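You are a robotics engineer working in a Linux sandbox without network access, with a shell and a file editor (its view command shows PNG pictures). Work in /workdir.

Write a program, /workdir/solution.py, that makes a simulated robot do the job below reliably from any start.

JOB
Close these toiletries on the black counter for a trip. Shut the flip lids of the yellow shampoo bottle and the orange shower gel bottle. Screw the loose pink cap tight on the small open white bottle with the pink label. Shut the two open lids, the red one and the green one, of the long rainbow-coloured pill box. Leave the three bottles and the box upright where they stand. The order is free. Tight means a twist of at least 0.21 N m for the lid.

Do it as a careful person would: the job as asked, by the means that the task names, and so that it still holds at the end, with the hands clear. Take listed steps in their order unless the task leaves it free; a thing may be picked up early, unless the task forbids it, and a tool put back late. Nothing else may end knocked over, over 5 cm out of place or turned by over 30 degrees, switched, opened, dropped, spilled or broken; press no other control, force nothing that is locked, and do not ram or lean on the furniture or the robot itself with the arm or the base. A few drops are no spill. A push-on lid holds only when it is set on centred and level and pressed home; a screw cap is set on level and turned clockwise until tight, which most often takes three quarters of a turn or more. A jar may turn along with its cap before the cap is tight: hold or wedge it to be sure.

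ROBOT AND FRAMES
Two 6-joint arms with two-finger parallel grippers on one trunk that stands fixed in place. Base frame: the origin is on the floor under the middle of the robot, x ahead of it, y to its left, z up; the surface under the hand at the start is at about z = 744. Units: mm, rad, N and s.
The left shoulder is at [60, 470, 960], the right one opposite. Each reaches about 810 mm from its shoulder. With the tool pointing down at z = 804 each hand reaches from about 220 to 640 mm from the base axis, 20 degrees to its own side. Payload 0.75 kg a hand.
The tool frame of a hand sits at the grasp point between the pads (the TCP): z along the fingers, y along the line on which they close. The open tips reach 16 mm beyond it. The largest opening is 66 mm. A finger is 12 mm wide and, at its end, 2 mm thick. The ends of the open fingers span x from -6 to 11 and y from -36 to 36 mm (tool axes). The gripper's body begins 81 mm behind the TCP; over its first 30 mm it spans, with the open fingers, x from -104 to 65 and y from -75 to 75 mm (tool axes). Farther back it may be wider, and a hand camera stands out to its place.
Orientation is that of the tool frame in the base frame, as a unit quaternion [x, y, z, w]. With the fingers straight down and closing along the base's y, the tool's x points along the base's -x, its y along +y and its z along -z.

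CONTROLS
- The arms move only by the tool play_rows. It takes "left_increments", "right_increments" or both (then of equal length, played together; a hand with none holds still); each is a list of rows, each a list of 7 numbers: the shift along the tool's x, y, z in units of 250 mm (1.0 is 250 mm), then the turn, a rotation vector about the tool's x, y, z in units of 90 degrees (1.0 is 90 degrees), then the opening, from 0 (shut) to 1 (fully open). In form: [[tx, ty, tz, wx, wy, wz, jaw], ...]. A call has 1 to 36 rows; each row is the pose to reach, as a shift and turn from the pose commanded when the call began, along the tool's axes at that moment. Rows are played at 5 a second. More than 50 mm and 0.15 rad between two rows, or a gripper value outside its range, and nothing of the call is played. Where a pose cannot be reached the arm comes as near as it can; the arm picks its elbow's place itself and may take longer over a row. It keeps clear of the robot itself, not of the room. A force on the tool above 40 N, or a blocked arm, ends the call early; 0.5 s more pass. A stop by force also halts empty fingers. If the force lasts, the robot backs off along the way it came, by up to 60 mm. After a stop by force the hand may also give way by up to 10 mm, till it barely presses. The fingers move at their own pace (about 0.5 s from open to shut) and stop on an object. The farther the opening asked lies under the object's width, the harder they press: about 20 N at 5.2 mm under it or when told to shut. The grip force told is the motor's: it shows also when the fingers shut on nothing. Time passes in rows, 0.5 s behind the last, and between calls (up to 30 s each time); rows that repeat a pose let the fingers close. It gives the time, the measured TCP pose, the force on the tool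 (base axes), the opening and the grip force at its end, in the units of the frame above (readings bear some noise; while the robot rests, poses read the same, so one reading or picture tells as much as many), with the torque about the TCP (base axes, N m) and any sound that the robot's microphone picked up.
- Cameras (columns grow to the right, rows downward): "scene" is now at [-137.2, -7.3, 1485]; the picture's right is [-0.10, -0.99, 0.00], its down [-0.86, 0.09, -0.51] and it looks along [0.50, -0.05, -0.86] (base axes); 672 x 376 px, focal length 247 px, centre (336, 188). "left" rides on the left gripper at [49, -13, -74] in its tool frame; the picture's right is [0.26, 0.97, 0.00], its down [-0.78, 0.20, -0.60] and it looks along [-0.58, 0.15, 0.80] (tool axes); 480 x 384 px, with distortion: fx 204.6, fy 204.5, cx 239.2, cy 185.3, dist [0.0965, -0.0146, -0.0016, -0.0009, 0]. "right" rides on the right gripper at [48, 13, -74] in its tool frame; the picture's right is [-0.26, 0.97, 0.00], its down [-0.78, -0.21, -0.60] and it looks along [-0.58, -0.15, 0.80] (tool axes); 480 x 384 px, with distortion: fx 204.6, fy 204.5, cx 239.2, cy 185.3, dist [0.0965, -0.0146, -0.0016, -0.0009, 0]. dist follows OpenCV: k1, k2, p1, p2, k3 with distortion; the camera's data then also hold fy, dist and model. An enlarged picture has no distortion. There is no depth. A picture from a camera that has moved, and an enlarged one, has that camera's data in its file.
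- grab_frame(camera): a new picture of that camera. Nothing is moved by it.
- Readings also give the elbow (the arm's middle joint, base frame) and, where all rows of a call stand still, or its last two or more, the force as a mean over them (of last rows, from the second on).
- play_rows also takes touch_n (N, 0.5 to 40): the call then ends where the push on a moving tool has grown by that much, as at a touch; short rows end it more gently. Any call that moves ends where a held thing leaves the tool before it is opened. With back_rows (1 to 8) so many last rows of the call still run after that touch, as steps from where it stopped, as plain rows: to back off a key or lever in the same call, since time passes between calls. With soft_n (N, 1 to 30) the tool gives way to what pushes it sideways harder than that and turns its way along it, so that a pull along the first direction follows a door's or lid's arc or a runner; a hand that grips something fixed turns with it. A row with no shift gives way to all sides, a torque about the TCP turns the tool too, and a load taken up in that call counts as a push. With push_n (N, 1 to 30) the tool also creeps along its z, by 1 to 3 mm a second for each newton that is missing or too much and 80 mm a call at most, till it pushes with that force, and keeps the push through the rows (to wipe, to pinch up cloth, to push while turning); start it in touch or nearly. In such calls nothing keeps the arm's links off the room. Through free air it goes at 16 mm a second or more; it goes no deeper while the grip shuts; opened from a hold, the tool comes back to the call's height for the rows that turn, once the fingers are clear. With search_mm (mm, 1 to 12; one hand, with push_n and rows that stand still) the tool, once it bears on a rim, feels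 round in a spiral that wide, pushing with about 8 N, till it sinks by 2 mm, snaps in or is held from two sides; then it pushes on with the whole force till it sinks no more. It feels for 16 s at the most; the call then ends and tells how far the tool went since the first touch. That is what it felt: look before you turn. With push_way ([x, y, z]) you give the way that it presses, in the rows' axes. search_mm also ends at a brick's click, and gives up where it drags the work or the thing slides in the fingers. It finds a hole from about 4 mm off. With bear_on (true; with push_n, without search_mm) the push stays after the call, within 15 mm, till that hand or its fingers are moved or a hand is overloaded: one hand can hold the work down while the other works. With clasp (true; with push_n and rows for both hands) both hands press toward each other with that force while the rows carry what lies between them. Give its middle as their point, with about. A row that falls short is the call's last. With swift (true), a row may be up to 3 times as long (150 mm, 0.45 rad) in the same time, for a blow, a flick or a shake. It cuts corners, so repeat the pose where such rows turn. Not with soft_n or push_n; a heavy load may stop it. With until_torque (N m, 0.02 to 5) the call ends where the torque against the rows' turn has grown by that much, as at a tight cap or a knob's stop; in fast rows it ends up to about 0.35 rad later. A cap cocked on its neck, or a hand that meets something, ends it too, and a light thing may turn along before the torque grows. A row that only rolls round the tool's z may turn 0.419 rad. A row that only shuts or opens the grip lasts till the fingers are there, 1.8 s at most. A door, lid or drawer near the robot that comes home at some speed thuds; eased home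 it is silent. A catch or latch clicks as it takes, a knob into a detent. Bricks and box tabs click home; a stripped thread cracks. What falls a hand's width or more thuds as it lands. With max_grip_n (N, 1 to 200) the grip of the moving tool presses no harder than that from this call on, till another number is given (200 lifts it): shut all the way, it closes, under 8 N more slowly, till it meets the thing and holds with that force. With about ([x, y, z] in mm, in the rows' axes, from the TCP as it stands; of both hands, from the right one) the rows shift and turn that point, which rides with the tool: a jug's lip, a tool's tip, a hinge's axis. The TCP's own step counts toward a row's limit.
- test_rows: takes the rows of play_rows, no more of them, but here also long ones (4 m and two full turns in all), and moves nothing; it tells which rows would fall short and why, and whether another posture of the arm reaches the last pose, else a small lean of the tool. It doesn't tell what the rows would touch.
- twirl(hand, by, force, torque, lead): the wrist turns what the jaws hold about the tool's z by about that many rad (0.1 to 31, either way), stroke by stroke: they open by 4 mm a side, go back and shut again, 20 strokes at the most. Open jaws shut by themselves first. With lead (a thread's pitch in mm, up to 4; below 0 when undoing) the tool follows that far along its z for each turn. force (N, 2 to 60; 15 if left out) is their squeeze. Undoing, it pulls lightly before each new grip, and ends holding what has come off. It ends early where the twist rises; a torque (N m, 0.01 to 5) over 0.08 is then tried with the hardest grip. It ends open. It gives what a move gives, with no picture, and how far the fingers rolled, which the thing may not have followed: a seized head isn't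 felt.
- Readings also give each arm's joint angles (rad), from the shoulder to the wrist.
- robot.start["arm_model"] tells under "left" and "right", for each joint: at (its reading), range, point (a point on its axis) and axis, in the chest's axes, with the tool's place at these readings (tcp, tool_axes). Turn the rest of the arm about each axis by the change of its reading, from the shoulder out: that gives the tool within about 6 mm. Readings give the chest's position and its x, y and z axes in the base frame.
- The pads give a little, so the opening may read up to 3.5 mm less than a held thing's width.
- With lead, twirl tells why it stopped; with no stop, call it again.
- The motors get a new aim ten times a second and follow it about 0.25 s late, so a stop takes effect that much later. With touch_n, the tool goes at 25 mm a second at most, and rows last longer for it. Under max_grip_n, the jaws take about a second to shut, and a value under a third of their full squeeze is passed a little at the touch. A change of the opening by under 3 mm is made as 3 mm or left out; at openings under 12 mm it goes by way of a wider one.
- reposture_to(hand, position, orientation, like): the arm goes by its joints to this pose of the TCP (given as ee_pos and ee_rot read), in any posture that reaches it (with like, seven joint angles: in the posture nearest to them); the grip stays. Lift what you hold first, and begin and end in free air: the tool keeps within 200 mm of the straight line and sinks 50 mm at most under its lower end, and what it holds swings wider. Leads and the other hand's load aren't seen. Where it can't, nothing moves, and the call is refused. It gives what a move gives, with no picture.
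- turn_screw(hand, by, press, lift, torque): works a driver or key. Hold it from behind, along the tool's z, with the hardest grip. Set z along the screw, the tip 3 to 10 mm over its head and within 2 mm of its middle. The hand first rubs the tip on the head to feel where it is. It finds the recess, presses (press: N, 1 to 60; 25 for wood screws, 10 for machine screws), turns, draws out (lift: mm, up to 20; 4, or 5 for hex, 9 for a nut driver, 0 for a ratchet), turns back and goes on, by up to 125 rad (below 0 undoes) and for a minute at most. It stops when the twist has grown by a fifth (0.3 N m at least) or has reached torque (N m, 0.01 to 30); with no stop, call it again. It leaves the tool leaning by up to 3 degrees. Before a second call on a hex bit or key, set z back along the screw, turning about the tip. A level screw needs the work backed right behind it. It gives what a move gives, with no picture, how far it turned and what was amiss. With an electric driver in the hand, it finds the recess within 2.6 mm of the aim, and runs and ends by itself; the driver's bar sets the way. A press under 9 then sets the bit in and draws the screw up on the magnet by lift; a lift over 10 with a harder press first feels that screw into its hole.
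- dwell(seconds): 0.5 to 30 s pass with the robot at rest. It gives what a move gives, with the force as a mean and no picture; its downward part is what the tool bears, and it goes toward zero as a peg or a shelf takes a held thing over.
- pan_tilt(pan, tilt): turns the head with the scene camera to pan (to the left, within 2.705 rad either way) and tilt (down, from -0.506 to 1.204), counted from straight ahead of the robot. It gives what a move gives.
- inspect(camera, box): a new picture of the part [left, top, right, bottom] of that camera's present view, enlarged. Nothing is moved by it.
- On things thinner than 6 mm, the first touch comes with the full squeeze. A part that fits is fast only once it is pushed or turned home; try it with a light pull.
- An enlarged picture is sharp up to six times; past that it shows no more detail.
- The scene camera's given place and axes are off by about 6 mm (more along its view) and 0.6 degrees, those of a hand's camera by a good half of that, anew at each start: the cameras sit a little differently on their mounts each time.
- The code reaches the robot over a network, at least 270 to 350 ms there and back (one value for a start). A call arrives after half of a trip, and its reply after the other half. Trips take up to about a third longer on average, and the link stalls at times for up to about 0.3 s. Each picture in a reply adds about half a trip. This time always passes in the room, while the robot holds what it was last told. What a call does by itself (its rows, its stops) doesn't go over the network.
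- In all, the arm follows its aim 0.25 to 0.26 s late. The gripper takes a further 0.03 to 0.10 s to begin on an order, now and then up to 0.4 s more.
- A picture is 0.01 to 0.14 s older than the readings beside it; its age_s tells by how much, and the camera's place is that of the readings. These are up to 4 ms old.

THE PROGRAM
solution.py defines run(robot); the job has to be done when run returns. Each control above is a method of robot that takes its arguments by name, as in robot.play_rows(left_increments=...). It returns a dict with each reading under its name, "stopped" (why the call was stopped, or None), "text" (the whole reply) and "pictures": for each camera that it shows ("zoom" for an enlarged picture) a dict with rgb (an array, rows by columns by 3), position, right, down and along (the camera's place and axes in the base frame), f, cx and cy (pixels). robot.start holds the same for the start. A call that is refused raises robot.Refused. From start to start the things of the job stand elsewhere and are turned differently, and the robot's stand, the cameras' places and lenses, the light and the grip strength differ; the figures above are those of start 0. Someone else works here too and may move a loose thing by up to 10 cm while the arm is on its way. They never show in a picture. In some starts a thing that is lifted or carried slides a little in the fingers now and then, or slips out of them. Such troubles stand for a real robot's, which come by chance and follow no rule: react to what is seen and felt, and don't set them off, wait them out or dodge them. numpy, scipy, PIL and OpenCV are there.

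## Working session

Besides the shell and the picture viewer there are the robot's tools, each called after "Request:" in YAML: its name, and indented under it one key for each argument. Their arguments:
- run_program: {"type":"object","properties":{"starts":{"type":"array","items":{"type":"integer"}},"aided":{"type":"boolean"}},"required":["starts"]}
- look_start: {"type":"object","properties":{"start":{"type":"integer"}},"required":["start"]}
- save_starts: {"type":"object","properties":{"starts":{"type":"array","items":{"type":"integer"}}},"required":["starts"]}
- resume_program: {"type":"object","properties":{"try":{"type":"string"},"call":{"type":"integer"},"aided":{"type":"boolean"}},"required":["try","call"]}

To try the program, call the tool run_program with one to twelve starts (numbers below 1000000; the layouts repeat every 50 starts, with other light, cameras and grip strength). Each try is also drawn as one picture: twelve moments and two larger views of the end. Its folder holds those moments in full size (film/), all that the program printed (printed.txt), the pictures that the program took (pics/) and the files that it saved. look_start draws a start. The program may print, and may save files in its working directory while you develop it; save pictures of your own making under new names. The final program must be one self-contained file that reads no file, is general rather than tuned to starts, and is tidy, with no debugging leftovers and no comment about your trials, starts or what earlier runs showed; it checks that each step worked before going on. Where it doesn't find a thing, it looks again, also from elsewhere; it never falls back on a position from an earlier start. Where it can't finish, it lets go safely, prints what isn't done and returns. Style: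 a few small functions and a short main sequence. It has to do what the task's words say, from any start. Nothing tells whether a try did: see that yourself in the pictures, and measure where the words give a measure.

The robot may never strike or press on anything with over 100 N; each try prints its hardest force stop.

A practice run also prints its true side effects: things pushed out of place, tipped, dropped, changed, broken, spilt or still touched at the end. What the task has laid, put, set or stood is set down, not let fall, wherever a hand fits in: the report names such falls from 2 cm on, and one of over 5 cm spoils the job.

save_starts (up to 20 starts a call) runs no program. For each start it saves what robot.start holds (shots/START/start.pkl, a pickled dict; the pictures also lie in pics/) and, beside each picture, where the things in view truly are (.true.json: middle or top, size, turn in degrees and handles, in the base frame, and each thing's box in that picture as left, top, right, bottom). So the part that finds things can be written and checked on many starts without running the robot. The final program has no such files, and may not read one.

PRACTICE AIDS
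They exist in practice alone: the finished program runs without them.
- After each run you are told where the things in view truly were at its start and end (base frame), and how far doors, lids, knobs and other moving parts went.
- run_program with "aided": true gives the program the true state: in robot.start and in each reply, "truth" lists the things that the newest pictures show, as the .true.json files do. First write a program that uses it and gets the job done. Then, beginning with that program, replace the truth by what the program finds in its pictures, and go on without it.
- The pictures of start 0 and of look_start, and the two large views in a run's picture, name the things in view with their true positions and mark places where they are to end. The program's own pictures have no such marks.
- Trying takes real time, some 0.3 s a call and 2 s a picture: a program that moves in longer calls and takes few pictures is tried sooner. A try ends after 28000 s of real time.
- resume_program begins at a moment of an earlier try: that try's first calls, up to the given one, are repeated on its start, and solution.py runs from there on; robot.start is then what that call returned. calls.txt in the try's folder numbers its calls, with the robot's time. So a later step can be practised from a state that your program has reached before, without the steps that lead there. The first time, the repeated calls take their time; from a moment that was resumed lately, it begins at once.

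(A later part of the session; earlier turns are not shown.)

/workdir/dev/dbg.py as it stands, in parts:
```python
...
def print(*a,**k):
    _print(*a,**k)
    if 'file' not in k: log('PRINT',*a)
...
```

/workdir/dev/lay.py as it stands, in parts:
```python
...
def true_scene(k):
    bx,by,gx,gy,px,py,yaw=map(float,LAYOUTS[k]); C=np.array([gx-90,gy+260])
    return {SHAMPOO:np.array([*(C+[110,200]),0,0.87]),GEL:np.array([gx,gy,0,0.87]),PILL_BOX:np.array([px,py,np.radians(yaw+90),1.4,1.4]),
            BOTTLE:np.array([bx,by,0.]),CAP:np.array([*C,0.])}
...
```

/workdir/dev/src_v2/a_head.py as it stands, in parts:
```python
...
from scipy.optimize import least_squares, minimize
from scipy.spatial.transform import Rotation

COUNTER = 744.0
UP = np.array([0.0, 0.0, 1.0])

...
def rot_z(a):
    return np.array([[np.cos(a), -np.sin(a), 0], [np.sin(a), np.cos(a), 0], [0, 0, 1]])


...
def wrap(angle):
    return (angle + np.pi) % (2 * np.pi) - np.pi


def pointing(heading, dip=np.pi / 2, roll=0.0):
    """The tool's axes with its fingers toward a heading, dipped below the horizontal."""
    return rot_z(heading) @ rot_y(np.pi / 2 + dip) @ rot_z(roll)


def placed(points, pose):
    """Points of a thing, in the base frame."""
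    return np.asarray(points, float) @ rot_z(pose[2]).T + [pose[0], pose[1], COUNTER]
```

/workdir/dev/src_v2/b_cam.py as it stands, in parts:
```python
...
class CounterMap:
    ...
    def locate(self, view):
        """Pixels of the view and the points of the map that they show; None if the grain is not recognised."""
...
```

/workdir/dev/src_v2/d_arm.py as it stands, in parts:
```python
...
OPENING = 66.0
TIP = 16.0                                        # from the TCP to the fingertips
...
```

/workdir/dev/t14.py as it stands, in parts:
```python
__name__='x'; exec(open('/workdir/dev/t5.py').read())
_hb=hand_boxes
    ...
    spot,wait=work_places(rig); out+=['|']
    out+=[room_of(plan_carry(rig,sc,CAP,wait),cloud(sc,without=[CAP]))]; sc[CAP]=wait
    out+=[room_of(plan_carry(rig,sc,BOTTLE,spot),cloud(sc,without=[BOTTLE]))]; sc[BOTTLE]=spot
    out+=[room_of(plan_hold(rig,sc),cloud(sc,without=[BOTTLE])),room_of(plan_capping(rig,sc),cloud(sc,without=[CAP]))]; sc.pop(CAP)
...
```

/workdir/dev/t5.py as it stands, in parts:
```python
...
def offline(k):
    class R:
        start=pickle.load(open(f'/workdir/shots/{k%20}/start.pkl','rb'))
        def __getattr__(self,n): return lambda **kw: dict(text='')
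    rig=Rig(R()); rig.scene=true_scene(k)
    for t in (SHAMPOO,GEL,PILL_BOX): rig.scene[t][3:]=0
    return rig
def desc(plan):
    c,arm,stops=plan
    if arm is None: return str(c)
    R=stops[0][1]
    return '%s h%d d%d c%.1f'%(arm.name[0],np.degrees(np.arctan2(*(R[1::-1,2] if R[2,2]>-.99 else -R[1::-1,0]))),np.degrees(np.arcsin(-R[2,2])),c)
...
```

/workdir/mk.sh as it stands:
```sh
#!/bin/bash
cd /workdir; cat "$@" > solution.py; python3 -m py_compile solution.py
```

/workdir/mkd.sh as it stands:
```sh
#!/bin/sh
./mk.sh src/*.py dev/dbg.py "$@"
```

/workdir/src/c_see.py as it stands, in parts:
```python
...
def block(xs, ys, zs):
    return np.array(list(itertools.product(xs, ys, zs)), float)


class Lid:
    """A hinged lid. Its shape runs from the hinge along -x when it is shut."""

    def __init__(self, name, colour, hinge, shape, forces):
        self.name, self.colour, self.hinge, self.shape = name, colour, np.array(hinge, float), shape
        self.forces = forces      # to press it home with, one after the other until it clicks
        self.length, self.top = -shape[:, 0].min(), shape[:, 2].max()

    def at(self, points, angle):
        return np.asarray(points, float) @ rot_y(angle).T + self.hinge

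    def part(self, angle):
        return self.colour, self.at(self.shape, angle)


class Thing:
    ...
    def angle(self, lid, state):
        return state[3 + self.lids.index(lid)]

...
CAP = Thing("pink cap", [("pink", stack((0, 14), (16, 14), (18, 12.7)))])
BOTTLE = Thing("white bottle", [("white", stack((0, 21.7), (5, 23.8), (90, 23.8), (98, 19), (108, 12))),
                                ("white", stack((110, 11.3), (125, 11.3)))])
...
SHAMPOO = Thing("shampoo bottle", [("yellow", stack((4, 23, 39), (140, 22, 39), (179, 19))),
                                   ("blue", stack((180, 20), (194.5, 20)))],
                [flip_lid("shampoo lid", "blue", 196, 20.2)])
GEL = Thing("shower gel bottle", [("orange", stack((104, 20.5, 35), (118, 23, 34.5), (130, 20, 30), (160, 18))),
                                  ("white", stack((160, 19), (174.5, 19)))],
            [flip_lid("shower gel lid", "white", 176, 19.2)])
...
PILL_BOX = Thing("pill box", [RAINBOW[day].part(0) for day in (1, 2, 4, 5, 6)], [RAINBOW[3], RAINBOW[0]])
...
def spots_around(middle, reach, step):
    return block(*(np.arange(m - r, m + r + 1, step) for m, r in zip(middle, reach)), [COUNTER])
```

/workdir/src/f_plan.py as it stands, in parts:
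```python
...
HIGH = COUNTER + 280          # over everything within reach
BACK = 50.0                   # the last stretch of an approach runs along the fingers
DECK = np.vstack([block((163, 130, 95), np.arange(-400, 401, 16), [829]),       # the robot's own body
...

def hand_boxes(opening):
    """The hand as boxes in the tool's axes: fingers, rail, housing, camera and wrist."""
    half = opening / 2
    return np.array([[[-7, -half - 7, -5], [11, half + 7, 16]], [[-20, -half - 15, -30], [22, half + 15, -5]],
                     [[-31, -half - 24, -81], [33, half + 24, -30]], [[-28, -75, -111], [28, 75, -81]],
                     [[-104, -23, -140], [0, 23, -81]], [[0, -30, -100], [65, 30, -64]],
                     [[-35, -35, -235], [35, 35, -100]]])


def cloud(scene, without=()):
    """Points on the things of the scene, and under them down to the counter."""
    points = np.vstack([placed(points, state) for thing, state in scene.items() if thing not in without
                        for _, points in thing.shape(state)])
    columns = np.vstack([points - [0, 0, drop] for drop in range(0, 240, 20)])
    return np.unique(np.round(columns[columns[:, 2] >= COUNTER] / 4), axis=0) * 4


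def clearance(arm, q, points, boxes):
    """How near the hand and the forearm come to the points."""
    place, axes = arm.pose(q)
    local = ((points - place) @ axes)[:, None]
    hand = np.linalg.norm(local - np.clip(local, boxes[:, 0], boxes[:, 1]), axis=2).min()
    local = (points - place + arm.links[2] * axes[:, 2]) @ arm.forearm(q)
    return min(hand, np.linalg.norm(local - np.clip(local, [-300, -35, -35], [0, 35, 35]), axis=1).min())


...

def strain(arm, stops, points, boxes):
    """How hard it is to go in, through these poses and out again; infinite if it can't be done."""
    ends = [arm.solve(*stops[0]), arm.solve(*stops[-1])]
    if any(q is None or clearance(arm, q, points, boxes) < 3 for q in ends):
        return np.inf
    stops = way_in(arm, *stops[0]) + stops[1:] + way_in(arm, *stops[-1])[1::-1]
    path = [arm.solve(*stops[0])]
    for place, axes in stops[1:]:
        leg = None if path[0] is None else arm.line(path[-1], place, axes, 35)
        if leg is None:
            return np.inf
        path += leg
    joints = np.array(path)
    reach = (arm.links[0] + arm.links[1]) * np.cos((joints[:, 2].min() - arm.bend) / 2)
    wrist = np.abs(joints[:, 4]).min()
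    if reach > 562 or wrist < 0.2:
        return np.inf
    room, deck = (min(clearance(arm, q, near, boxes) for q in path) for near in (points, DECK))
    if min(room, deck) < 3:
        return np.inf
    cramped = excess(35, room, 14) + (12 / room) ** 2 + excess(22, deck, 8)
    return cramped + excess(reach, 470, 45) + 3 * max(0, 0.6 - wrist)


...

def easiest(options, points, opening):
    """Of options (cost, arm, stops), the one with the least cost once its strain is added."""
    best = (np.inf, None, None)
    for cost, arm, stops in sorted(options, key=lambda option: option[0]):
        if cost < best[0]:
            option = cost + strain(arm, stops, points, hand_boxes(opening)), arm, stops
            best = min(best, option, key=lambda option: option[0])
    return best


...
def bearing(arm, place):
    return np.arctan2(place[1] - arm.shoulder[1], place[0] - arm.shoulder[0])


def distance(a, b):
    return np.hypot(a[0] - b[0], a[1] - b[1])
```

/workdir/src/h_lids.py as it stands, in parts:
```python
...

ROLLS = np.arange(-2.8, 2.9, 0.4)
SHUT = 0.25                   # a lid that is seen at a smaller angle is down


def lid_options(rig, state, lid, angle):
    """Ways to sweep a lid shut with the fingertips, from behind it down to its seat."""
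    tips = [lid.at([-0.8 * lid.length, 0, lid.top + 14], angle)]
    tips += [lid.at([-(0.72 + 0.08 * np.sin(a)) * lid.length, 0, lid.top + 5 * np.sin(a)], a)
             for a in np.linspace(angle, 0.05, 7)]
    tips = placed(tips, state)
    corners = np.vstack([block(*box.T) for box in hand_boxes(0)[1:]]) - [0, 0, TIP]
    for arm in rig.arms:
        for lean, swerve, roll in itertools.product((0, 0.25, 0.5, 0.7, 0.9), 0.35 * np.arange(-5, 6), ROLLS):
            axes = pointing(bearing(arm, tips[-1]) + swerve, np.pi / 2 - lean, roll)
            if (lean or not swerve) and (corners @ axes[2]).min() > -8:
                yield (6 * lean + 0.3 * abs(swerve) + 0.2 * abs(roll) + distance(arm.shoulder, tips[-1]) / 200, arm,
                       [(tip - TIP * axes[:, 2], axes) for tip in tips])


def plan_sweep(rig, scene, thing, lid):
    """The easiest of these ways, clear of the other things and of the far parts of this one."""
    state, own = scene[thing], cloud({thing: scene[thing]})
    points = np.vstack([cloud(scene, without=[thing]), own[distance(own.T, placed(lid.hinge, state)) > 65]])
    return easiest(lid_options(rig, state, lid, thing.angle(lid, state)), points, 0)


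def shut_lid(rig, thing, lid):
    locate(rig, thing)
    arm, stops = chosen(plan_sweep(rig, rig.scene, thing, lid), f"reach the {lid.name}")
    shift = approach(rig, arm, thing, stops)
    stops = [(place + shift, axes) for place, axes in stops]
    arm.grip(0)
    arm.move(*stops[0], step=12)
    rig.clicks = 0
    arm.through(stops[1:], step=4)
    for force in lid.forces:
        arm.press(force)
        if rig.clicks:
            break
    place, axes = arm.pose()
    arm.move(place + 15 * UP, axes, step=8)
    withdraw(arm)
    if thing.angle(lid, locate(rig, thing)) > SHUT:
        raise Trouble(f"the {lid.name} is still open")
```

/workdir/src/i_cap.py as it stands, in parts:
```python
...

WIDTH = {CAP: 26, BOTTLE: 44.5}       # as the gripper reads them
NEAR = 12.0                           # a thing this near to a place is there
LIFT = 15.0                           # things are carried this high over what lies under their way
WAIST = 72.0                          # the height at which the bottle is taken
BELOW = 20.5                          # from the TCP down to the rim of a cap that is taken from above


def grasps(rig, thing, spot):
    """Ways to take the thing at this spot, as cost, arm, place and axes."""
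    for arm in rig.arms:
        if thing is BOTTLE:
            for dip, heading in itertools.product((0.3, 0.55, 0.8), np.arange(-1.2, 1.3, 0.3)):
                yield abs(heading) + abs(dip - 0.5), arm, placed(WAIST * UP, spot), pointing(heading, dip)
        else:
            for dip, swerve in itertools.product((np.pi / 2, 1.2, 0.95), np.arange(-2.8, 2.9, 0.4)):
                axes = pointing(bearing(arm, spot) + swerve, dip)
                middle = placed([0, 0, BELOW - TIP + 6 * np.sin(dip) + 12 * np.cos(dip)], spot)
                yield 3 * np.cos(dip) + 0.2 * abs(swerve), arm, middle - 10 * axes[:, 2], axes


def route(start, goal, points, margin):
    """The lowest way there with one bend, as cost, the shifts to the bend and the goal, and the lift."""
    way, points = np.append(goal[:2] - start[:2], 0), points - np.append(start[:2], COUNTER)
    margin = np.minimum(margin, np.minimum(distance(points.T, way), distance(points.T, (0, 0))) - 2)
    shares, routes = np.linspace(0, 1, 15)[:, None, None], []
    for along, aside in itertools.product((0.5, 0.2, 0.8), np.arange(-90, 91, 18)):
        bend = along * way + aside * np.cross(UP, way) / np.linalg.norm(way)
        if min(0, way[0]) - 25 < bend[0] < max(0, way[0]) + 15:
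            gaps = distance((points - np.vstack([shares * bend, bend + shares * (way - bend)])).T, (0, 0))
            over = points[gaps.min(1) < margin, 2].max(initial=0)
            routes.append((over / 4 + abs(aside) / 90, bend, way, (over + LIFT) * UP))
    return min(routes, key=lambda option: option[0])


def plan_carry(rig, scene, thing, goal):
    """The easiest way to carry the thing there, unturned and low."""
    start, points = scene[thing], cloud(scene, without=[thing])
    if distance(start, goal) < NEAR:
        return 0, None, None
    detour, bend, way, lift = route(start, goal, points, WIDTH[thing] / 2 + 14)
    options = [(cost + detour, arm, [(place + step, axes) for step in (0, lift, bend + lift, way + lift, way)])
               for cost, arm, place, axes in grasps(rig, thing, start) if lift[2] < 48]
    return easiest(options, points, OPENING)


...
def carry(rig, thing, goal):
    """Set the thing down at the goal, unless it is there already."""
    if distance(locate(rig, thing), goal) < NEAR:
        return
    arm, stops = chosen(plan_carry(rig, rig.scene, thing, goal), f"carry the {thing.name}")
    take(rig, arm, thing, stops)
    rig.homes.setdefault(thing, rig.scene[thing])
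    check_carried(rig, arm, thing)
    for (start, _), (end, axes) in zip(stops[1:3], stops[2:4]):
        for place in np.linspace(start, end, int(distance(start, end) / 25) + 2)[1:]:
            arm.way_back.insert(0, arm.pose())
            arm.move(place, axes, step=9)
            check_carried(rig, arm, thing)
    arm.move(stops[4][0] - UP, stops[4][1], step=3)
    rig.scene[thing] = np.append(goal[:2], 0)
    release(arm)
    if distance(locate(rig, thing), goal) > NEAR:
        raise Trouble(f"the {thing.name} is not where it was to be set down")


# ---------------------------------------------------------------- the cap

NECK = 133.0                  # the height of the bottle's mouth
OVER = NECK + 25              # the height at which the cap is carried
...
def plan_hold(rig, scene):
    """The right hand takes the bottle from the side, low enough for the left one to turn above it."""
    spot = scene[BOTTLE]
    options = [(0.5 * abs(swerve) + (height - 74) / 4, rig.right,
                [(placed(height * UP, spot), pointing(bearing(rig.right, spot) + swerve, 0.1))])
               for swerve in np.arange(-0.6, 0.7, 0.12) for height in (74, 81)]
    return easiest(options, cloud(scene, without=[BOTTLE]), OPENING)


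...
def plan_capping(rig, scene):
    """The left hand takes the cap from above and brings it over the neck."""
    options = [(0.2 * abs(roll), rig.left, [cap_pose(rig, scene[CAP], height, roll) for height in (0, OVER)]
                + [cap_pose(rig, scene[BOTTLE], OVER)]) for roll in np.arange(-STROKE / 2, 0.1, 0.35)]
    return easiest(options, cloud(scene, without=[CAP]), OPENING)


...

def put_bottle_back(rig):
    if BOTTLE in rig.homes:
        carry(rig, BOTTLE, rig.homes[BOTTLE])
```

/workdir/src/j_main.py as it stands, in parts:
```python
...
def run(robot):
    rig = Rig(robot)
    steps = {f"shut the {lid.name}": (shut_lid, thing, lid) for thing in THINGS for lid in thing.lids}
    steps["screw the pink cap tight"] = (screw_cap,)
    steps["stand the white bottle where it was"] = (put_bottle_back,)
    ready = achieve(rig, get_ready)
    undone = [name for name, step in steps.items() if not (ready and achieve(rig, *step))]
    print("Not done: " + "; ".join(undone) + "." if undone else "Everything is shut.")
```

```bash
cd /workdir && rm -rf dev/src_v3 && cp -r src dev/src_v3 && python3 - <<'EOF'
import os
# planning: one hand shape
p='src/f_plan.py'; s=open(p).read()
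a=s.index('def hand_boxes'); b=s.index('def cloud')
s=s[:a].rstrip('\n')+'''
HAND = np.array([[[-7, -40, -5], [11, 40, 16]], [[-20, -48, -30], [22, 48, -5]],    # boxes round the open fingers,
                 [[-31, -57, -81], [33, 57, -30]], [[-28, -75, -111], [28, 75, -81]],    # their rail,
                 [[-104, -23, -140], [0, 23, -81]], [[0, -30, -100], [65, 30, -64]],     # the motor, the camera
                 [[-35, -35, -235], [35, 35, -100]]])                                    # and the wrist


'''+s[b:]
s=s.replace('def clearance(arm, q, points, boxes):','def clearance(arm, q, points):').replace('boxes[:, 0], boxes[:, 1]','HAND[:, 0], HAND[:, 1]')
s=s.replace('def strain(arm, stops, points, boxes):','def strain(arm, stops, points):').replace('clearance(arm, q, points, boxes) < 3','clearance(arm, q, points) < MARGIN').replace('clearance(arm, q, near, boxes)','clearance(arm, q, near)')
s=s.replace('if min(room, deck) < 3:','if room < MARGIN or deck < 3:')
s=s.replace('def easiest(options, points, opening):','def easiest(options, points):').replace('strain(arm, stops, points, hand_boxes(opening))','strain(arm, stops, points)')
s=s.replace('''BACK = 50.0 ''','''MARGIN = 8.0                  # the least room between the hand and a thing that it is not to touch
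BACK = 50.0 ''')
open(p,'w').write(s)

s=open('src/i_cap.py').read()
s=s.replace('easiest(options, points, OPENING)','easiest(options, points)').replace('without=[BOTTLE]), OPENING)','without=[BOTTLE]))').replace('without=[CAP]), OPENING)','without=[CAP]))')
cut=s.index('\n\n# ---------------------------------------------------------------- the cap')
carry,cap=s[:cut],s[cut:]
carry=carry.replace('''WIDTH = {CAP: 26, BOTTLE: 44.5}       # as the gripper reads them
NEAR = 12.0                           # a thing this near to a place is there
LIFT = 15.0                           # things are carried this high over what lies under their way
WAIST = 72.0                          # the height at which the bottle is taken
BELOW = 20.5                          # from the TCP down to the rim of a cap that is taken from above
''','''WIDTH = {CAP: 26, BOTTLE: 44.5, PILL_BOX: 42}         # as the gripper reads them
NEAR = 12.0                   # a thing this near to a place is there
LIFT = 15.0                   # things are carried this high over what lies under their way
WAIST = 72.0                  # the height at which the bottle is taken
BELOW = 20.5                  # from the TCP down to the foot of a low thing that is taken from above
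''')
a=carry.index('def grasps'); b=carry.index('def route')
carry=carry[:a]+'''def grasps(arm, thing, state):
    """Ways to take the thing, as cost, place and axes: the bottle from the side, low things from above."""
    if thing is BOTTLE:
        for dip, heading in itertools.product((0.3, 0.55, 0.8), np.arange(-1.2, 1.3, 0.3)):
            yield abs(heading) + abs(dip - 0.5), placed(WAIST * UP, state), pointing(heading, dip)
        return
    headings, asides = bearing(arm, state) + np.arange(-2.8, 2.9, 0.4), [0]
    if thing is PILL_BOX:
        headings, asides = state[2] + np.array([-0.5, 0.5]) * np.pi, [-52] if state[3] > SHUT else [0, -26, -52]
    for dip, heading, aside in itertools.product((np.pi / 2, 1.2, 0.95), headings, asides):
        axes, swerve = pointing(heading, dip), wrap(heading - bearing(arm, state))
        middle = placed([0, aside, BELOW - TIP + 6 * np.sin(dip) + 12 * np.cos(dip)], state)
        yield 3 * np.cos(dip) + 0.2 * abs(swerve) - aside / 40, middle - 10 * axes[:, 2], axes


'''+carry[b:]
carry=carry.replace('''    detour, bend, way, lift = route(start, goal, points, WIDTH[thing] / 2 + 14)
    options = [(cost + detour, arm, [(place + step, axes) for step in (0, lift, bend + lift, way + lift, way)])
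               for cost, arm, place, axes in grasps(rig, thing, start) if lift[2] < 48]
''','''    spine = np.outer(np.linspace(-70, 70, 5) if thing is PILL_BOX else 0, rot_z(start[2])[:, 1])
    detour, bend, way, lift = route(start, goal, np.vstack(points - spine[:, None]), WIDTH[thing] / 2 + 14)
    options = [(cost + detour, arm, [(place + step, axes) for step in (0, lift, bend + lift, way + lift, way)])
               for arm in rig.arms for cost, place, axes in grasps(arm, thing, start) if lift[2] < 48]
''')
carry=carry.replace("rig.scene[thing] = np.append(goal[:2], 0)","rig.scene[thing] = np.append(goal[:2], rig.scene[thing][2:])")
carry+='''

def put_back(rig, thing):
    if thing in rig.homes:
        carry(rig, thing, rig.homes[thing])
'''
cap=cap[:cap.index('\n\ndef put_bottle_back')]
lids=open('src/h_lids.py').read()
lids=lids.replace('''ROLLS = np.arange(-2.8, 2.9, 0.4)
SHUT = 0.25                   # a lid that is seen at a smaller angle is down
''','''AWKWARD = 13.0                # a sweep that costs more is not tried while the thing can be moved instead
''')
lids=lids.replace('''    corners = np.vstack([block(*box.T) for box in hand_boxes(0)[1:]]) - [0, 0, TIP]
    for arm in rig.arms:
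        for lean, swerve, roll in itertools.product((0, 0.25, 0.5, 0.7, 0.9), 0.35 * np.arange(-5, 6), ROLLS):
''','''    for arm, lean in itertools.product(rig.arms, (0, 0.25, 0.5, 0.7)):
        for swerve, roll in itertools.product(0.35 * np.arange(-5, 6) if lean else [0], np.arange(-2.8, 2.9, 0.4)):
''')
lids=lids.replace('''            if (lean or not swerve) and (corners @ axes[2]).min() > -8:
                yield (6 * lean + 0.3 * abs(swerve) + 0.2 * abs(roll) + distance(arm.shoulder, tips[-1]) / 200, arm,
                       [(tip - TIP * axes[:, 2], axes) for tip in tips])
''','''            cost = 6 * lean + 0.3 * abs(swerve) + 0.2 * abs(roll) + distance(arm.shoulder, tips[-1]) / 200
            yield cost, arm, [(tip - TIP * axes[:, 2], axes) for tip in tips]
''')
lids=lids.replace('thing.angle(lid, state)), points, 0)','thing.angle(lid, state)), points)')
lids=lids.replace('''def shut_lid(rig, thing, lid):
    locate(rig, thing)
''','''def bring_out(rig, lid):
    """Carry the pill box to the nearest free place in front where this lid is easy to reach, if there is one."""
    state, others = rig.scene[PILL_BOX], cKDTree(cloud(rig.scene, without=[PILL_BOX]))
    for spot in sorted(spots_around(state[:2] - [80, 0], (60, 90), 30), key=lambda spot: distance(spot, state)):
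        goal = np.append(spot[:2], state[2:])
        own = cloud({PILL_BOX: goal})
        if (own[:, 0].min() > FRONT and others.query(own)[0].min() > 25
                and np.isfinite(plan_carry(rig, rig.scene, PILL_BOX, goal)[0])
                and plan_sweep(rig, {**rig.scene, PILL_BOX: goal}, PILL_BOX, lid)[0] < 0.7 * AWKWARD):
            return carry(rig, PILL_BOX, goal)


def shut_lid(rig, thing, lid):
    locate(rig, thing)
    if thing is PILL_BOX and plan_sweep(rig, rig.scene, thing, lid)[0] > AWKWARD:
        bring_out(rig, lid)
''')
os.remove('src/h_lids.py'); os.remove('src/i_cap.py'); os.rename('src/j_main.py','src/k_main.py')
open('src/h_carry.py','w').write(carry); open('src/i_lids.py','w').write(lids); open('src/j_cap.py','w').write(cap)
p='src/k_main.py'; s=open(p).read()
s=s.replace('''    steps["screw the pink cap tight"] = (screw_cap,)
    steps["stand the white bottle where it was"] = (put_bottle_back,)
''','''    steps["leave the pill box where it was"] = put_back, PILL_BOX
    steps["screw the pink cap tight"] = (screw_cap,)
    steps["leave the white bottle where it was"] = put_back, BOTTLE
''')
open(p,'w').write(s)
p='src/c_see.py'; s=open(p).read()
s=s.replace('''class Lid:''','''SHUT = 0.25                   # a lid that is seen at a smaller angle is down


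class Lid:''')
open(p,'w').write(s)
p='src/a_head.py'; s=open(p).read()
s=s.replace('from scipy.spatial.transform','from scipy.spatial import cKDTree\nfrom scipy.spatial.transform').replace('COUNTER = 744.0\n','COUNTER = 744.0               # the height of the counter\nFRONT = 215.0                 # nothing is set down nearer to its edge than this x\n')
open(p,'w').write(s)
EOF
./mkd.sh; cat > dev/t15.py <<'EOF'
__name__='x'; exec(open('/workdir/dev/t5.py').read())
def carry(rig,thing,goal):
    print('  carry',thing.name,rig.scene[thing][:2],'->',goal[:2],desc(plan_carry(rig,rig.scene,thing,goal))); rig.homes.setdefault(thing,rig.scene[thing]); rig.scene[thing]=goal
for k in map(int,sys.argv[1:]):
    rig=offline(k); rig.scene=true_scene(k); rig.scene[GEL][3]=rig.scene[SHAMPOO][3]=0; t0=time.process_time()
    for i,lid in enumerate(PILL_BOX.lids):
        if plan_sweep(rig,rig.scene,PILL_BOX,lid)[0]>AWKWARD: bring_out(rig,lid)
        print(k,lid.name,desc(plan_sweep(rig,rig.scene,PILL_BOX,lid))); rig.scene[PILL_BOX][3+i]=0
    put_back(rig,PILL_BOX); print('%.0fs'%(time.process_time()-t0))
EOF
OMP_NUM_THREADS=1 python3 dev/t15.py 29 22; grep -n "FRONT\|counter edge" -r dev/*.py | head -3; python3 - <<'EOF'
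import json,glob
t=json.load(open(glob.glob('/workdir/shots/0/pics/*scene.true.json')[0]))
for x in (t if isinstance(t,list) else t.get('things',t)):
    print({k:v for k,v in x.items() if k in('name','size','centre')}) if isinstance(x,dict) and ('pill' in x['name'] or x['name']=='flip') else None
EOF
```

```text
29 green pill box lid r h6 d61 c7.8
  carry pill box [459. -55.] -> [379. -55.] l h-28 d54 c4.2
29 red pill box lid r h-15 d61 c8.5
  carry pill box [379. -55.] -> [459. -55.] l h-28 d54 c4.3
21s
22 green pill box lid r h-21 d75 c4.9
22 red pill box lid l h-78 d49 c11.4
9s
{'name': 'flip', 'centre': [292.0, -178.0, 789.0]}
{'name': 'flip', 'centre': [279.0, -101.0, 789.0]}
{'name': 'flip', 'centre': [285.0, -21.0, 768.0]}
{'name': 'flip', 'centre': [290.0, -47.0, 768.0]}
{'name': 'flip', 'centre': [302.0, -124.0, 768.0]}
{'name': 'flip', 'centre': [306.0, -149.0, 768.0]}
{'name': 'flip', 'centre': [294.0, -72.0, 768.0]}
{'name': 'pill box', 'centre': [297.0, -98.0, 755.0], 'size': [184.0, 42.0, 22.0]}
```

Request:
run_program:
  starts: [29,8]
  aided: true

```text
start 29: the program ran to its end; ended at 794 s after 548 calls; force stops 0; side effects: none; picture: runs/030_start29/film.png
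truly, at the start (base frame, mm): junior shampoo bottle flip lid middle [510.0, 290.0, 958.0], turned to 50.0 degrees (shut 0.0, open 150.0); shower gel bottle flip lid middle [490.0, -170.0, 938.0], turned to 50.0 degrees (shut 0.0, open 150.0); polish remover bottle middle [553.0, 76.0, 810.0], turned -15.0 degrees; flip middle [519.0, -107.0, 789.0], turned to 80.0 degrees (shut 0.0, open 125.0); flip middle [451.0, -71.0, 789.0], turned to 80.0 degrees (shut 0.0, open 125.0); shower gel bottle middle [480.0, -170.0, 832.0], turned -90.0 degrees; flip middle [391.0, -18.0, 768.0], turned to -0.0 degrees (shut 0.0, open 125.0); flip middle [414.0, -30.0, 768.0], turned to -0.0 degrees (shut 0.0, open 125.0); flip middle [436.0, -42.0, 768.0], turned to -0.0 degrees (shut 0.0, open 125.0); flip middle [482.0, -66.0, 768.0], turned to -0.0 degrees (shut 0.0, open 125.0); pill box middle [459.0, -55.0, 755.0], turned 152.0 degrees; flip middle [505.0, -79.0, 768.0], turned to -0.0 degrees (shut 0.0, open 125.0); lid middle [390.0, 90.0, 753.0], turned -90.0 degrees; spare pump head middle [622.0, 449.0, 895.0], slid to -0.0 (shut 0.0, open 11.0)
truly, at the end (base frame, mm): junior shampoo bottle flip lid middle [500.0, 290.0, 944.0], turned to -0.0 degrees (shut 0.0, open 150.0); shower gel bottle flip lid middle [480.0, -170.0, 924.0], turned to -0.0 degrees (shut 0.0, open 150.0); polish remover bottle middle [558.0, 76.0, 810.0], turned -18.0 degrees; flip middle [531.0, -92.0, 768.0], turned to -0.0 degrees (shut 0.0, open 125.0); flip middle [463.0, -55.0, 768.0], turned to -0.0 degrees (shut 0.0, open 125.0); junior shampoo bottle middle [500.0, 290.0, 841.0], turned -90.0 degrees; shower gel bottle middle [480.0, -170.0, 832.0], turned -90.0 degrees; spare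 pump head middle [622.0, 449.0, 895.0], slid to -0.0 (shut 0.0, open 11.0)
truly, parts that move: junior shampoo bottle flip lid turns from 0 (shut) to 150 (open) degrees: 50 at the start, -0 to 50 on the way, -0 at the end; shower gel bottle flip lid turns from 0 (shut) to 150 (open) degrees: 50 at the start, -0 to 50 on the way, -0 at the end; flip turns from 0 (shut) to 125 (open) degrees: 80 at the start, 80 to 80.1 on the way, 80.1 at the end; flip turns from 0 (shut) to 125 (open) degrees: 80 at the start, -0 to 80 on the way, -0 at the end; flip turns from 0 (shut) to 125 (open) degrees: -0 at the start, -0 to -0 on the way, -0 at the end; flip turns from 0 (shut) to 125 (open) degrees: -0 at the start, -0 to -0 on the way, -0 at the end; flip turns from 0 (shut) to 125 (open) degrees: -0 at the start, -0 to -0 on the way, -0 at the end; flip turns from 0 (shut) to 125 (open) degrees: -0 at the start, -0 to -0 on the way, -0 at the end
Everything is shut.

start 8: the program ran to its end; ended at 703 s after 522 calls; force stops 0; side effects: none; picture: runs/030_start8/film.png
truly, at the start (base frame, mm): junior shampoo bottle flip lid middle [410.0, 290.0, 958.0], turned to 50.0 degrees (shut 0.0, open 150.0); shower gel bottle flip lid middle [390.0, -170.0, 938.0], turned to 50.0 degrees (shut 0.0, open 150.0); polish remover bottle middle [262.0, 23.0, 810.0], turned -42.0 degrees; flip middle [257.0, -226.0, 789.0], turned to 80.0 degrees (shut 0.0, open 125.0); flip middle [279.0, -151.0, 789.0], turned to 80.0 degrees (shut 0.0, open 125.0); shower gel bottle middle [380.0, -170.0, 832.0], turned -90.0 degrees; lid middle [290.0, 90.0, 753.0], turned -90.0 degrees; junior shampoo bottle middle [400.0, 290.0, 841.0], turned -90.0 degrees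; flip middle [282.0, -206.0, 768.0], turned to -0.0 degrees (shut 0.0, open 125.0); flip middle [290.0, -181.0, 768.0], turned to -0.0 degrees (shut 0.0, open 125.0); scrubbing brush middle [577.0, -250.0, 786.0], turned 5.0 degrees; flip middle [304.0, -131.0, 768.0], turned to -0.0 degrees (shut 0.0, open 125.0); pill box middle [296.0, -156.0, 755.0], turned 74.0 degrees; flip middle [319.0, -81.0, 768.0], turned to -0.0 degrees (shut 0.0, open 125.0); flip middle [311.0, -106.0, 768.0], turned to -0.0 degrees (shut 0.0, open 125.0); sponge middle [530.0, -140.0, 760.0]
truly, at the end (base frame, mm): junior shampoo bottle flip lid middle [400.0, 290.0, 944.0], turned to -0.0 degrees (shut 0.0, open 150.0); shower gel bottle flip lid middle [380.0, -170.0, 924.0], turned to -0.0 degrees (shut 0.0, open 150.0); polish remover bottle middle [261.0, 21.0, 810.0], turned -41.0 degrees; flip middle [277.0, -230.0, 768.0], turned to -0.0 degrees (shut 0.0, open 125.0); flip middle [298.0, -155.0, 768.0], turned to -0.0 degrees (shut 0.0, open 125.0); junior shampoo bottle middle [400.0, 290.0, 841.0], turned -90.0 degrees; spare pump head middle [522.0, 449.0, 895.0], slid to -0.0 (shut 0.0, open 11.0); shower gel bottle middle [380.0, -170.0, 832.0], turned -90.0 degrees; flip middle [284.0, -205.0, 768.0], turned to -0.0 degrees (shut 0.0, open 125.0); flip middle [291.0, -180.0, 768.0], turned to -0.0 degrees (shut 0.0, open 125.0); spare pump middle [530.0, 450.0, 813.0], turned -82.0 degrees; pill box middle [298.0, -155.0, 755.0], turned 74.0 degrees; flip middle [306.0, -130.0, 768.0], turned to -0.0 degrees (shut 0.0, open 125.0); lid middle [261.0, 21.0, 872.0], turned 150.0 degrees; clear spare bottle middle [530.0, 450.0, 805.0], turned -82.0 degrees; flip middle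 [313.0, -105.0, 768.0], turned to -0.0 degrees (shut 0.0, open 125.0)
truly, parts that move: junior shampoo bottle flip lid turns from 0 (shut) to 150 (open) degrees: 50 at the start, -0 to 50 on the way, -0 at the end; shower gel bottle flip lid turns from 0 (shut) to 150 (open) degrees: 50 at the start, -0 to 50 on the way, -0 at the end; flip turns from 0 (shut) to 125 (open) degrees: 80 at the start, 80 to 80 on the way, 80 at the end; flip turns from 0 (shut) to 125 (open) degrees: 80 at the start, -0 to 80 on the way, -0 at the end; flip turns from 0 (shut) to 125 (open) degrees: -0 at the start, -0 to -0 on the way, -0 at the end; flip turns from 0 (shut) to 125 (open) degrees: -0 at the start, -0 to -0 on the way, -0 at the end; flip turns from 0 (shut) to 125 (open) degrees: -0 at the start, -0 to -0 on the way, -0 at the end; flip turns from 0 (shut) to 125 (open) degrees: -0 at the start, -0 to -0 on the way, -0 at the end
Starting the step over: the white bottle has slid in the fingers.
Everything is shut.
```

```bash
cd /workdir; awk '/PLAN carry the pill/{f=1} f{print; n++} n>62{exit}' runs/030_start29/log.txt | grep -v "TRUTH flip" | cut -c1-200; echo; echo ==== 8; grep -B12 -A16 "PRINT Starting" runs/030_start8/log.txt | cut -c1-200
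```

```text
   PLAN carry the pill box left z [0.51, -0.27, -0.81] x [-0.72, 0.38, -0.58] cost 4.2 q [1.0, 0.8, 1.4, -0.7, 0.5, 1.1]
#181 294.3 repos l [ 345.6   61.7 1069.5]  tilt 34.2 F [-7.5 15.9 -6.2] Mz 0.09 w 65.9 g 0.0 q6 0.69   
    184 confirm pill box [458.3 -54.2] [-118    1   80] [0.69, 0.42, 0.53]
#185 299.6 play_11 l [380.6 -12.  809.8] err [-1.2  1.1  0.6] 0.5 tilt 35.4 F [-8.5 15.2  5.8] Mz 0.23 w 65.9 g 0.1 q6 1.14   
   learn left tcp shift [ 0.8 -1.4  0.4] rms 0.32 0.7s
    190 confirm pill box [458.2 -53.8] [-118    1   80] [0.44, 0.47, 0.54]
#191 307.1 play_4 l [398.5 -24.9 784.5] err [ 0.5 -3.3  1.4] 0.5 tilt 35.9 F [-10.   16.4   5.9] Mz 0.07 w 65.9 g 0.2 q6 1.14   
#192 308.1 play_1 l [402.2 -24.3 775.4] err [-0.4 -0.2 -0.4] 0.7 tilt 35.3 F [-10.5  15.8   6.1] Mz 0.17 w 65.9 g 0.1 q6 1.14   
#193 309.2 play_1 l [405.3 -27.1 770.6] err [ 0.1 -1.6 -1.1] 0.2 tilt 35.5 F [-9.  15.1  6.4] Mz -0.05 w 65.9 g 0.0 q6 1.12   
#194 310.3 play_1 l [408.4 -25.8 768.4] err [ 1.2  0.7 -0.1] 0.5 tilt 35.8 F [-10.8  15.5   7.3] Mz 0.2 w 65.9 g 0.0 q6 1.13   
#195 311.5 play_1 l [407.8 -26.2 768.1]  tilt 35.6 F [ 1.1 -1.6  0.2] Mz 0.06 w 65.9 g 0.0 q6 1.13   
#196 312.9 play_2 l [408.1 -26.4 768.2]  tilt 35.7 F [ 2.3 -5.7 -1.2] Mz 0.2 w 43.4 g 32.3 q6 1.13   
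#197 314.2 play_2 l [404.9 -25.  776.3] err [-2.3  1.6 -7.2] 0.6 tilt 35.0 F [ 11.  -18.7 -11.4] Mz -0.18 w 43.2 g 32.7 q6 1.10   
#198 315.6 play_3 l [388.8 -27.9 784.3] err [ 1.1 -1.   0.9] 0.4 tilt 35.6 F [ 10.6 -18.3 -11.2] Mz -0.17 w 43.2 g 32.5 q6 1.15   
#199 317.1 play_3 l [367.5 -27.  784.9] err [-0.2 -0.1  1.4] 0.3 tilt 35.8 F [  8.7 -17.6 -11.6] Mz -0.2 w 43.2 g 31.9 q6 1.25   
#200 318.6 play_3 l [349.1 -26.4 783.8] err [1.4 0.5 0.4] 0.1 tilt 35.5 F [  8.  -17.4 -12. ] Mz -0.16 w 43.2 g 32.3 q6 1.32   
#201 320.1 play_3 l [328.4 -27.  785.2] err [ 0.7 -0.1  1.7] 0.3 tilt 35.8 F [  7.3 -17.5 -10.9] Mz -0.17 w 43.2 g 32.0 q6 1.39   
#202 322.1 play_6 l [327.6 -29.6 773. ] err [-0.2 -2.7  5.5] 0.4 tilt 35.9 F [-3.1  7.3  5.6] Mz 0.28 w 43.2 g 32.2 q6 1.43   
#203 323.4 play_2 l [327.8 -29.4 772.2]  tilt 36.0 F [-4.4 13.1  7.6] Mz 0.04 w 47.2 g 0.2 q6 1.44   
#204 324.6 play_2 l [327.2 -30.1 772.5]  tilt 36.1 F [-0.9  5.   5.5] Mz 0.31 w 50.2 g 0.2 q6 1.45   
#205 326.2 play_2 l [327.6 -30.9 773. ]  tilt 36.4 F [-1.4  3.5  6.1] Mz 0.26 w 65.9 g 0.0 q6 1.45   
#206 328.0 play_5 l [302.  -17.8 811.3] err [ 0.4 -1.  -2. ] 0.5 tilt 36.6 F [  6.6 -16.1  -9.3] Mz -0.28 w 65.9 g 0.1 q6 1.47   
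#207 331.1 play_11 l [ 283.3   29.8 1079.9] err [-3.3 -0.2  1.3] 0.6 tilt 36.2 F [-0.4 -0.2 -9.8] Mz -0.14 w 65.9 g 0.0 q6 0.86   
#208 333.7 repos l [ 242.6  370.6 1087.1]  tilt 34.8 F [11.8 -4.1  6.3] Mz 0.29 w 65.9 g 0.0 q6 -1.21   
#209 335.1 play_2 l [ 242.2  370.5 1087. ]  tilt 34.9 F [11.3 -2.2  5.9] Mz 0.24 w 65.9 g 0.0 q6 -1.21   
    212 sight pill box [377.  -58.4] [-119    3   78] [0.65, 0.11, 0.71]
   PLAN reach the red pill box lid right z [0.46, -0.13, -0.88] x [0.7, -0.55, 0.45] cost 9.0 q [0.9, 0.6, 1.6, -0.6, 0.8, -1.2]
#213 342.1 repos r [ 367.2 -165.6 1065.4]  tilt 28.2 F [ -7.2 -12.7  -3.9] Mz -0.19 w 65.9 g 0.1 q6 -1.48   
   TRUTH pill box [378.0, -59.0, 755.0, 151.0, 0] 
    216 confirm pill box [377.2 -57.6] [-119    3   78] [0.77, 0.33, 0.64]
#217 347.1 play_9 r [ 398.3 -114.6  861.9] err [-1.9 -1.2  0.8] 0.2 tilt 28.6 F [ -7.8 -12.4   3. ] Mz -0.21 w 65.9 g 0.1 q6 -1.20   
   learn right tcp shift [-0.2  1.2 -0.2] rms 0.51 0.8s
    222 confirm pill box [376.7 -57.8] [-119    3   78] [0.32, 0.21, 0.49]
#223 354.7 play_2 r [ 398.9 -112.1  861.4]  tilt 28.6 F [ -8.  -13.6   2.1] Mz 0.17 w 0.0 g 25.7 q6 -1.20   
#224 356.6 play_5 r [ 424.3 -117.8  817.6] err [1.6 2.2 0.4] 0.3 tilt 28.6 F [ -9.1 -10.5   4.4] Mz -0.19 w 0.0 g 26.2 q6 -1.18   
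#225 360.3 play_14 r [443.6 -83.  785.7] err [1.8 3.  0.9] 0.4 tilt 28.9 F [-2.8 -4.1  6.9] Mz -0.2 w 0.0 g 26.3 q6 -1.19   
#226 362.8 play_8 r [444.5 -81.3 785.5]  tilt 29.4 F [-3.1 -3.7 10.3] Mz -0.15 w 0.0 g 26.2 q6 -1.18 {'push_n': 5}  
#227 364.1 play_8 r [444.8 -81.6 785.7]  tilt 29.5 F [-2.3 -2.2  1.2] Mz 0.05 w 0.0 g 25.8 q6 -1.18 {'touch_n': 0.5}  stopped in row 2 (right hand): the force on the tool changed by as much as was ask
#228 366.6 play_8 r [448.6 -75.5 785.8]  tilt 30.6 F [-7.2 -8.6 13.4] Mz -0.22 w 0.0 g 25.3 q6 -1.15 {'push_n': 10}  
#229 367.9 play_8 r [448.5 -74.5 785.6]  tilt 30.8 F [-0.3 -0.9  0.7] Mz 0.1 w 0.0 g 26.2 q6 -1.15 {'touch_n': 0.5}  stopped in row 2 (right hand): the force on the tool changed by as much as was aske
#230 369.2 play_2 r [446.4 -77.3 790.8] err [-2.1 -2.8 -9.8] 1.2 tilt 30.0 F [-0.5 -0.4 -9.3] Mz 0.25 w 0.0 g 25.8 q6 -1.18   
#231 371.2 play_5 r [423.4 -72.5 833.8] err [ 1.4 -0.8 -0.3] 0.6 tilt 30.6 F [11.5 16.5 -6.9] Mz 0.23 w 0.0 g 26.2 q6 -1.17   
#232 374.3 play_11 r [ 367.6 -156.7 1079.3] err [-2.  -1.6  6.8] 0.8 tilt 30.0 F [ 0.7  1.7 -8.5] Mz 0.1 w 0.0 g 25.9 q6 -1.47   
#233 376.5 repos r [ 242.9 -371.4 1086.7]  tilt 34.6 F [10.4  1.8  5.8] Mz -0.17 w 0.0 g 25.4 q6 -1.20   
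#234 379.0 play_2 r [ 242. -371. 1086.]  tilt 34.9 F [1.  2.  1.1] Mz -0.06 w 65.9 g 0.0 q6 -1.20   
    237 sight pill box [378. -57.] [-119    2    3] [0.7, 0.42, 0.68]
   SURVEY {'shampoo': 1.52, 'shower': 1.65, 'pill': 1.68, 'white': 1.43, 'pink': 1.72}
    243 sight pill box [377.9 -57.1] [-119    3    3] [0.69, 0.42, 0.68]
   PLAN carry the pill box left z [0.51, -0.28, -0.81] x [-0.71, 0.39, -0.58] cost 4.2 q [1.2, 0.8, 1.6, -0.8, 0.5, 1.4]
#244 389.8 repos l [ 286.4   37.1 1068.9]  tilt 34.3 F [-4.8 15.9 -5.1] Mz 0.13 w 65.9 g 0.1 q6 0.85   
   TRUTH pill box [380.0, -58.0, 755.0, 152.0, 0] 
    246 confirm pill box [378.3 -57.2] [-119    3    3] [0.71, 0.75]
#247 394.5 play_11 l [303.  -17.9 812.7] err [ 1.  -2.3  3.5] 0.3 tilt 35.3 F [-4.2 15.   6.1] Mz 0.26 w 65.9 g 0.1 q6 1.39   
   learn left tcp shift [-0.3 -1.4  1.1] rms 0.44 0.8s
    252 confirm pill box [378.  -56.6] [-119    3    3] [0.43, 0.47, 0.71]
#253 402.1 play_4 l [317.  -23.6 784.2] err [-1.   0.4  1. ] 0.6 tilt 36.1 F [-6.2 15.   6.5] Mz 0.24 w 65.9 g 0.1 q6 1.45   
#254 403.5 play_2 l [321.5 -27.7 773.9] err [-1.1 -1.2 -1.9] 0.7 tilt 35.2 F [-7.6 15.7  5.5] Mz 0.08 w 65.9 g 0.1 q6 1.42   
#255 404.6 play_1 l [325.5 -26.1 770.1] err [ 0.3  1.8 -1.6] 0.3 tilt 35.4 F [-7.  14.9  7.3] Mz 0.29 w 65.9 g 0.0 q6 1.43   
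#256 405.7 play_1 l [326.7 -30.  769.2] err [-0.5 -1.   0.7] 0.2 tilt 35.8 F [-6.7 14.3  7.2] Mz 0.26 w 65.9 g 0.0 q6 1.43   
#257 406.8 play_1 l [326.2 -30.7 768.7]  tilt 35.5 F [-3.3  4.3 -2.4] Mz -0.02 w 65.9 g 0.1 q6 1.42   
#258 408.8 play_2 l [327.1 -31.5 770.5]  tilt 35.9 F [0.4 1.2 0.2] Mz 0.11 w 43.5 g 32.5 q6 1.43   
#259 409.8 play_1 l [326.7 -32.6 784. ] err [-0.6 -3.6  0.5] 0.6 tilt 35.8 F [  6.4 -15.9 -10.8] Mz -0.29 w 43.2 g 31.5 q6 1.38   
#260 411.3 play_3 l [346.6 -26.  781.7] err [-0.6  2.6 -1.8] 0.6 tilt 35.0 F [-7.6 15.4  5.4] Mz 0.23 w 43.2 g 31.5 q6 1.30   

==== 8
#440 617.5 play_2 r [262.8  75.2 832.1] err [-1.1 -0.7  1.1] 0.2 tilt 44.3 F [ 4.1 18.1 -9.5] Mz -0.35 w 45.7 g 22.4 q6 1.38   
   TRUTH polish remover bottle [271.0, 70.0, 825.0, -40.0, 0] 
   TRUTH lid [271.0, 70.0, 886.0, 150.0, 0] 
   TRUTH lid [271.0, 70.0, 887.0, 150.0, 0] 
   HANG slide -0.1 lean 0.4 foot [262.6  74.1 760.2] mid [263.   73.8 826.7] 0.4s
    443 hang white bottle [262.6  74.1]  [0.1, 0.34, 0.16]
#444 621.3 play_2 r [261.9  60.9 834.8] err [1.3 1.9 3.8] 0.8 tilt 44.9 F [ 3.7 13.8 -8.4] Mz -0.04 w 46.1 g 21.8 q6 1.52   
   TRUTH polish remover bottle [271.0, 58.0, 811.0, -41.0, 0] 
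   TRUTH lid [271.0, 58.0, 872.0, 150.0, 0] 
   TRUTH lid [271.0, 57.0, 872.0, 150.0, 0] 
   HANG slide 17.0 lean 0.1 foot [262.9  61.2 745.8] mid [263.   61.1 812.3] 0.4s
    447 hang white bottle [262.9  61.2]  [0.13, 0.31, 0.19]
PRINT Starting the step over: the white bottle has slid in the fingers.
#448 624.2 repos l [ 239.6  370.7 1086.6]  tilt 35.2 F [ 1.9 -0.4  0. ] Mz 0.0 w 65.6 g 0.1 q6 -1.21   
#449 625.5 play_2 l [ 239.6  370.7 1086.6]  tilt 35.2 F [ 1.6 -0.4  0.2] Mz -0.01 w 65.6 g 0.0 q6 -1.21   
#450 626.9 play_2 r [264.1  61.2 834.6] err [2.3 0.2 1.5] 0.5 tilt 45.0 F [ -3.5 -14.3   7.9] Mz 0.33 w 46.1 g 22.1 q6 1.53   
#451 629.0 play_2 r [264.3  61.9 834.5]  tilt 45.4 F [ 1.2  4.7 -0.3] Mz -0.08 w 50.1 g 0.0 q6 1.56   
#452 630.7 play_2 r [264.6  62.3 835. ]  tilt 45.6 F [1.5 3.9 0.8] Mz -0.07 w 53.1 g 0.1 q6 1.58   
#453 632.6 play_2 r [265.   63.  836.7]  tilt 45.9 F [1.  3.8 0.3] Mz -0.07 w 66.0 g 0.0 q6 1.59   
#454 634.4 play_5 r [240.6  34.  871.6] err [-2.  -0.9  0. ] 0.1 tilt 45.9 F [ 5.5 14.1 -9.3] Mz 0.32 w 66.0 g 0.0 q6 1.57   
#455 637.0 play_9 r [ 242.7   35.6 1083.5] err [ 0.1  0.7 -3.2] 0.3 tilt 45.6 F [-0.4 -0.8 -8.6] Mz 0.12 w 66.0 g 0.0 q6 0.62   
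#456 639.6 repos r [ 242.  -370.9 1086.5]  tilt 35.0 F [11.2  3.4  5.7] Mz -0.21 w 66.0 g 0.0 q6 -1.22   
#457 640.9 play_2 r [ 242.1 -371.  1086.3]  tilt 35.0 F [9.8 3.3 5. ] Mz -0.27 w 66.0 g 0.0 q6 -1.22   
   TRUTH polish remover bottle [273.0, 59.0, 810.0, -41.0, 0] 
   TRUTH lid [273.0, 59.0, 872.0, 149.0, 0] 
    469 sight white bottle [265.2  61.4]  [0.44, 0.25, 0.07]
   SURVEY {'shampoo': 1.37, 'shower': 1.51, 'pill': 1.58, 'white': 1.01}
    478 sight white bottle [265.   61.5]  [0.44, 0.27, 0.0]
   PLAN carry the white bottle right z [0.43, 0.55, -0.72] x [-0.45, -0.56, -0.7] cost 6.5 q [1.3, 0.6, 1.7, -1.3, 0.3, 1.6]
```

```bash
cd /workdir && sed -i 's/PILL_BOX: 42}/PILL_BOX: 43}/' src/h_carry.py && ./mkd.sh && grep -E "PLAN reach|heard" runs/030_start29/log.txt | sed -E 's/\[[^]]*\]//g' | cut -c1-150; grep -n "heard" runs/030_start29/calls.txt | head; sed -n '/^#225/,/^#230/p' runs/030_start29/log.txt | cut -c100-400; for d in runs/02[45]_*; do echo -n "$(grep -c 'heard: click' $d/log.txt) "; done
```

```text
   PLAN reach the shampoo lid left z  x  cost 4.4 q 
#101 164.5 play_14 l  err  0.2 tilt 14.2 F  Mz -0.06 w 0.0 g 25.6 q6 -0.02  heard: click 
   PLAN reach the shower gel lid right z  x  cost 5.7 q 
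#130 202.6 play_14 r  err  0.7 tilt 15.0 F  Mz 0.05 w 0.0 g 25.9 q6 0.00  heard: click 
   PLAN reach the green pill box lid right z  x  cost 8.2 q 
   PLAN reach the red pill box lid right z  x  cost 9.0 q 
 w 0.0 g 26.3 q6 -1.19   
8 {'push_n': 5}  
 {'touch_n': 0.5}  stopped in row 2 (right hand): the force on the tool changed by as much as was asked; the commanded pose now l
5 {'push_n': 10}  
{'touch_n': 0.5}  stopped in row 2 (right hand): the force on the tool changed by as much as was asked; the commanded pose now l
25 w 0.0 g 25.8 q6 -1.18   
2 2 2 2 2 2 2 2 2 2 2 2 2 2 2 2 2 2 2 
```

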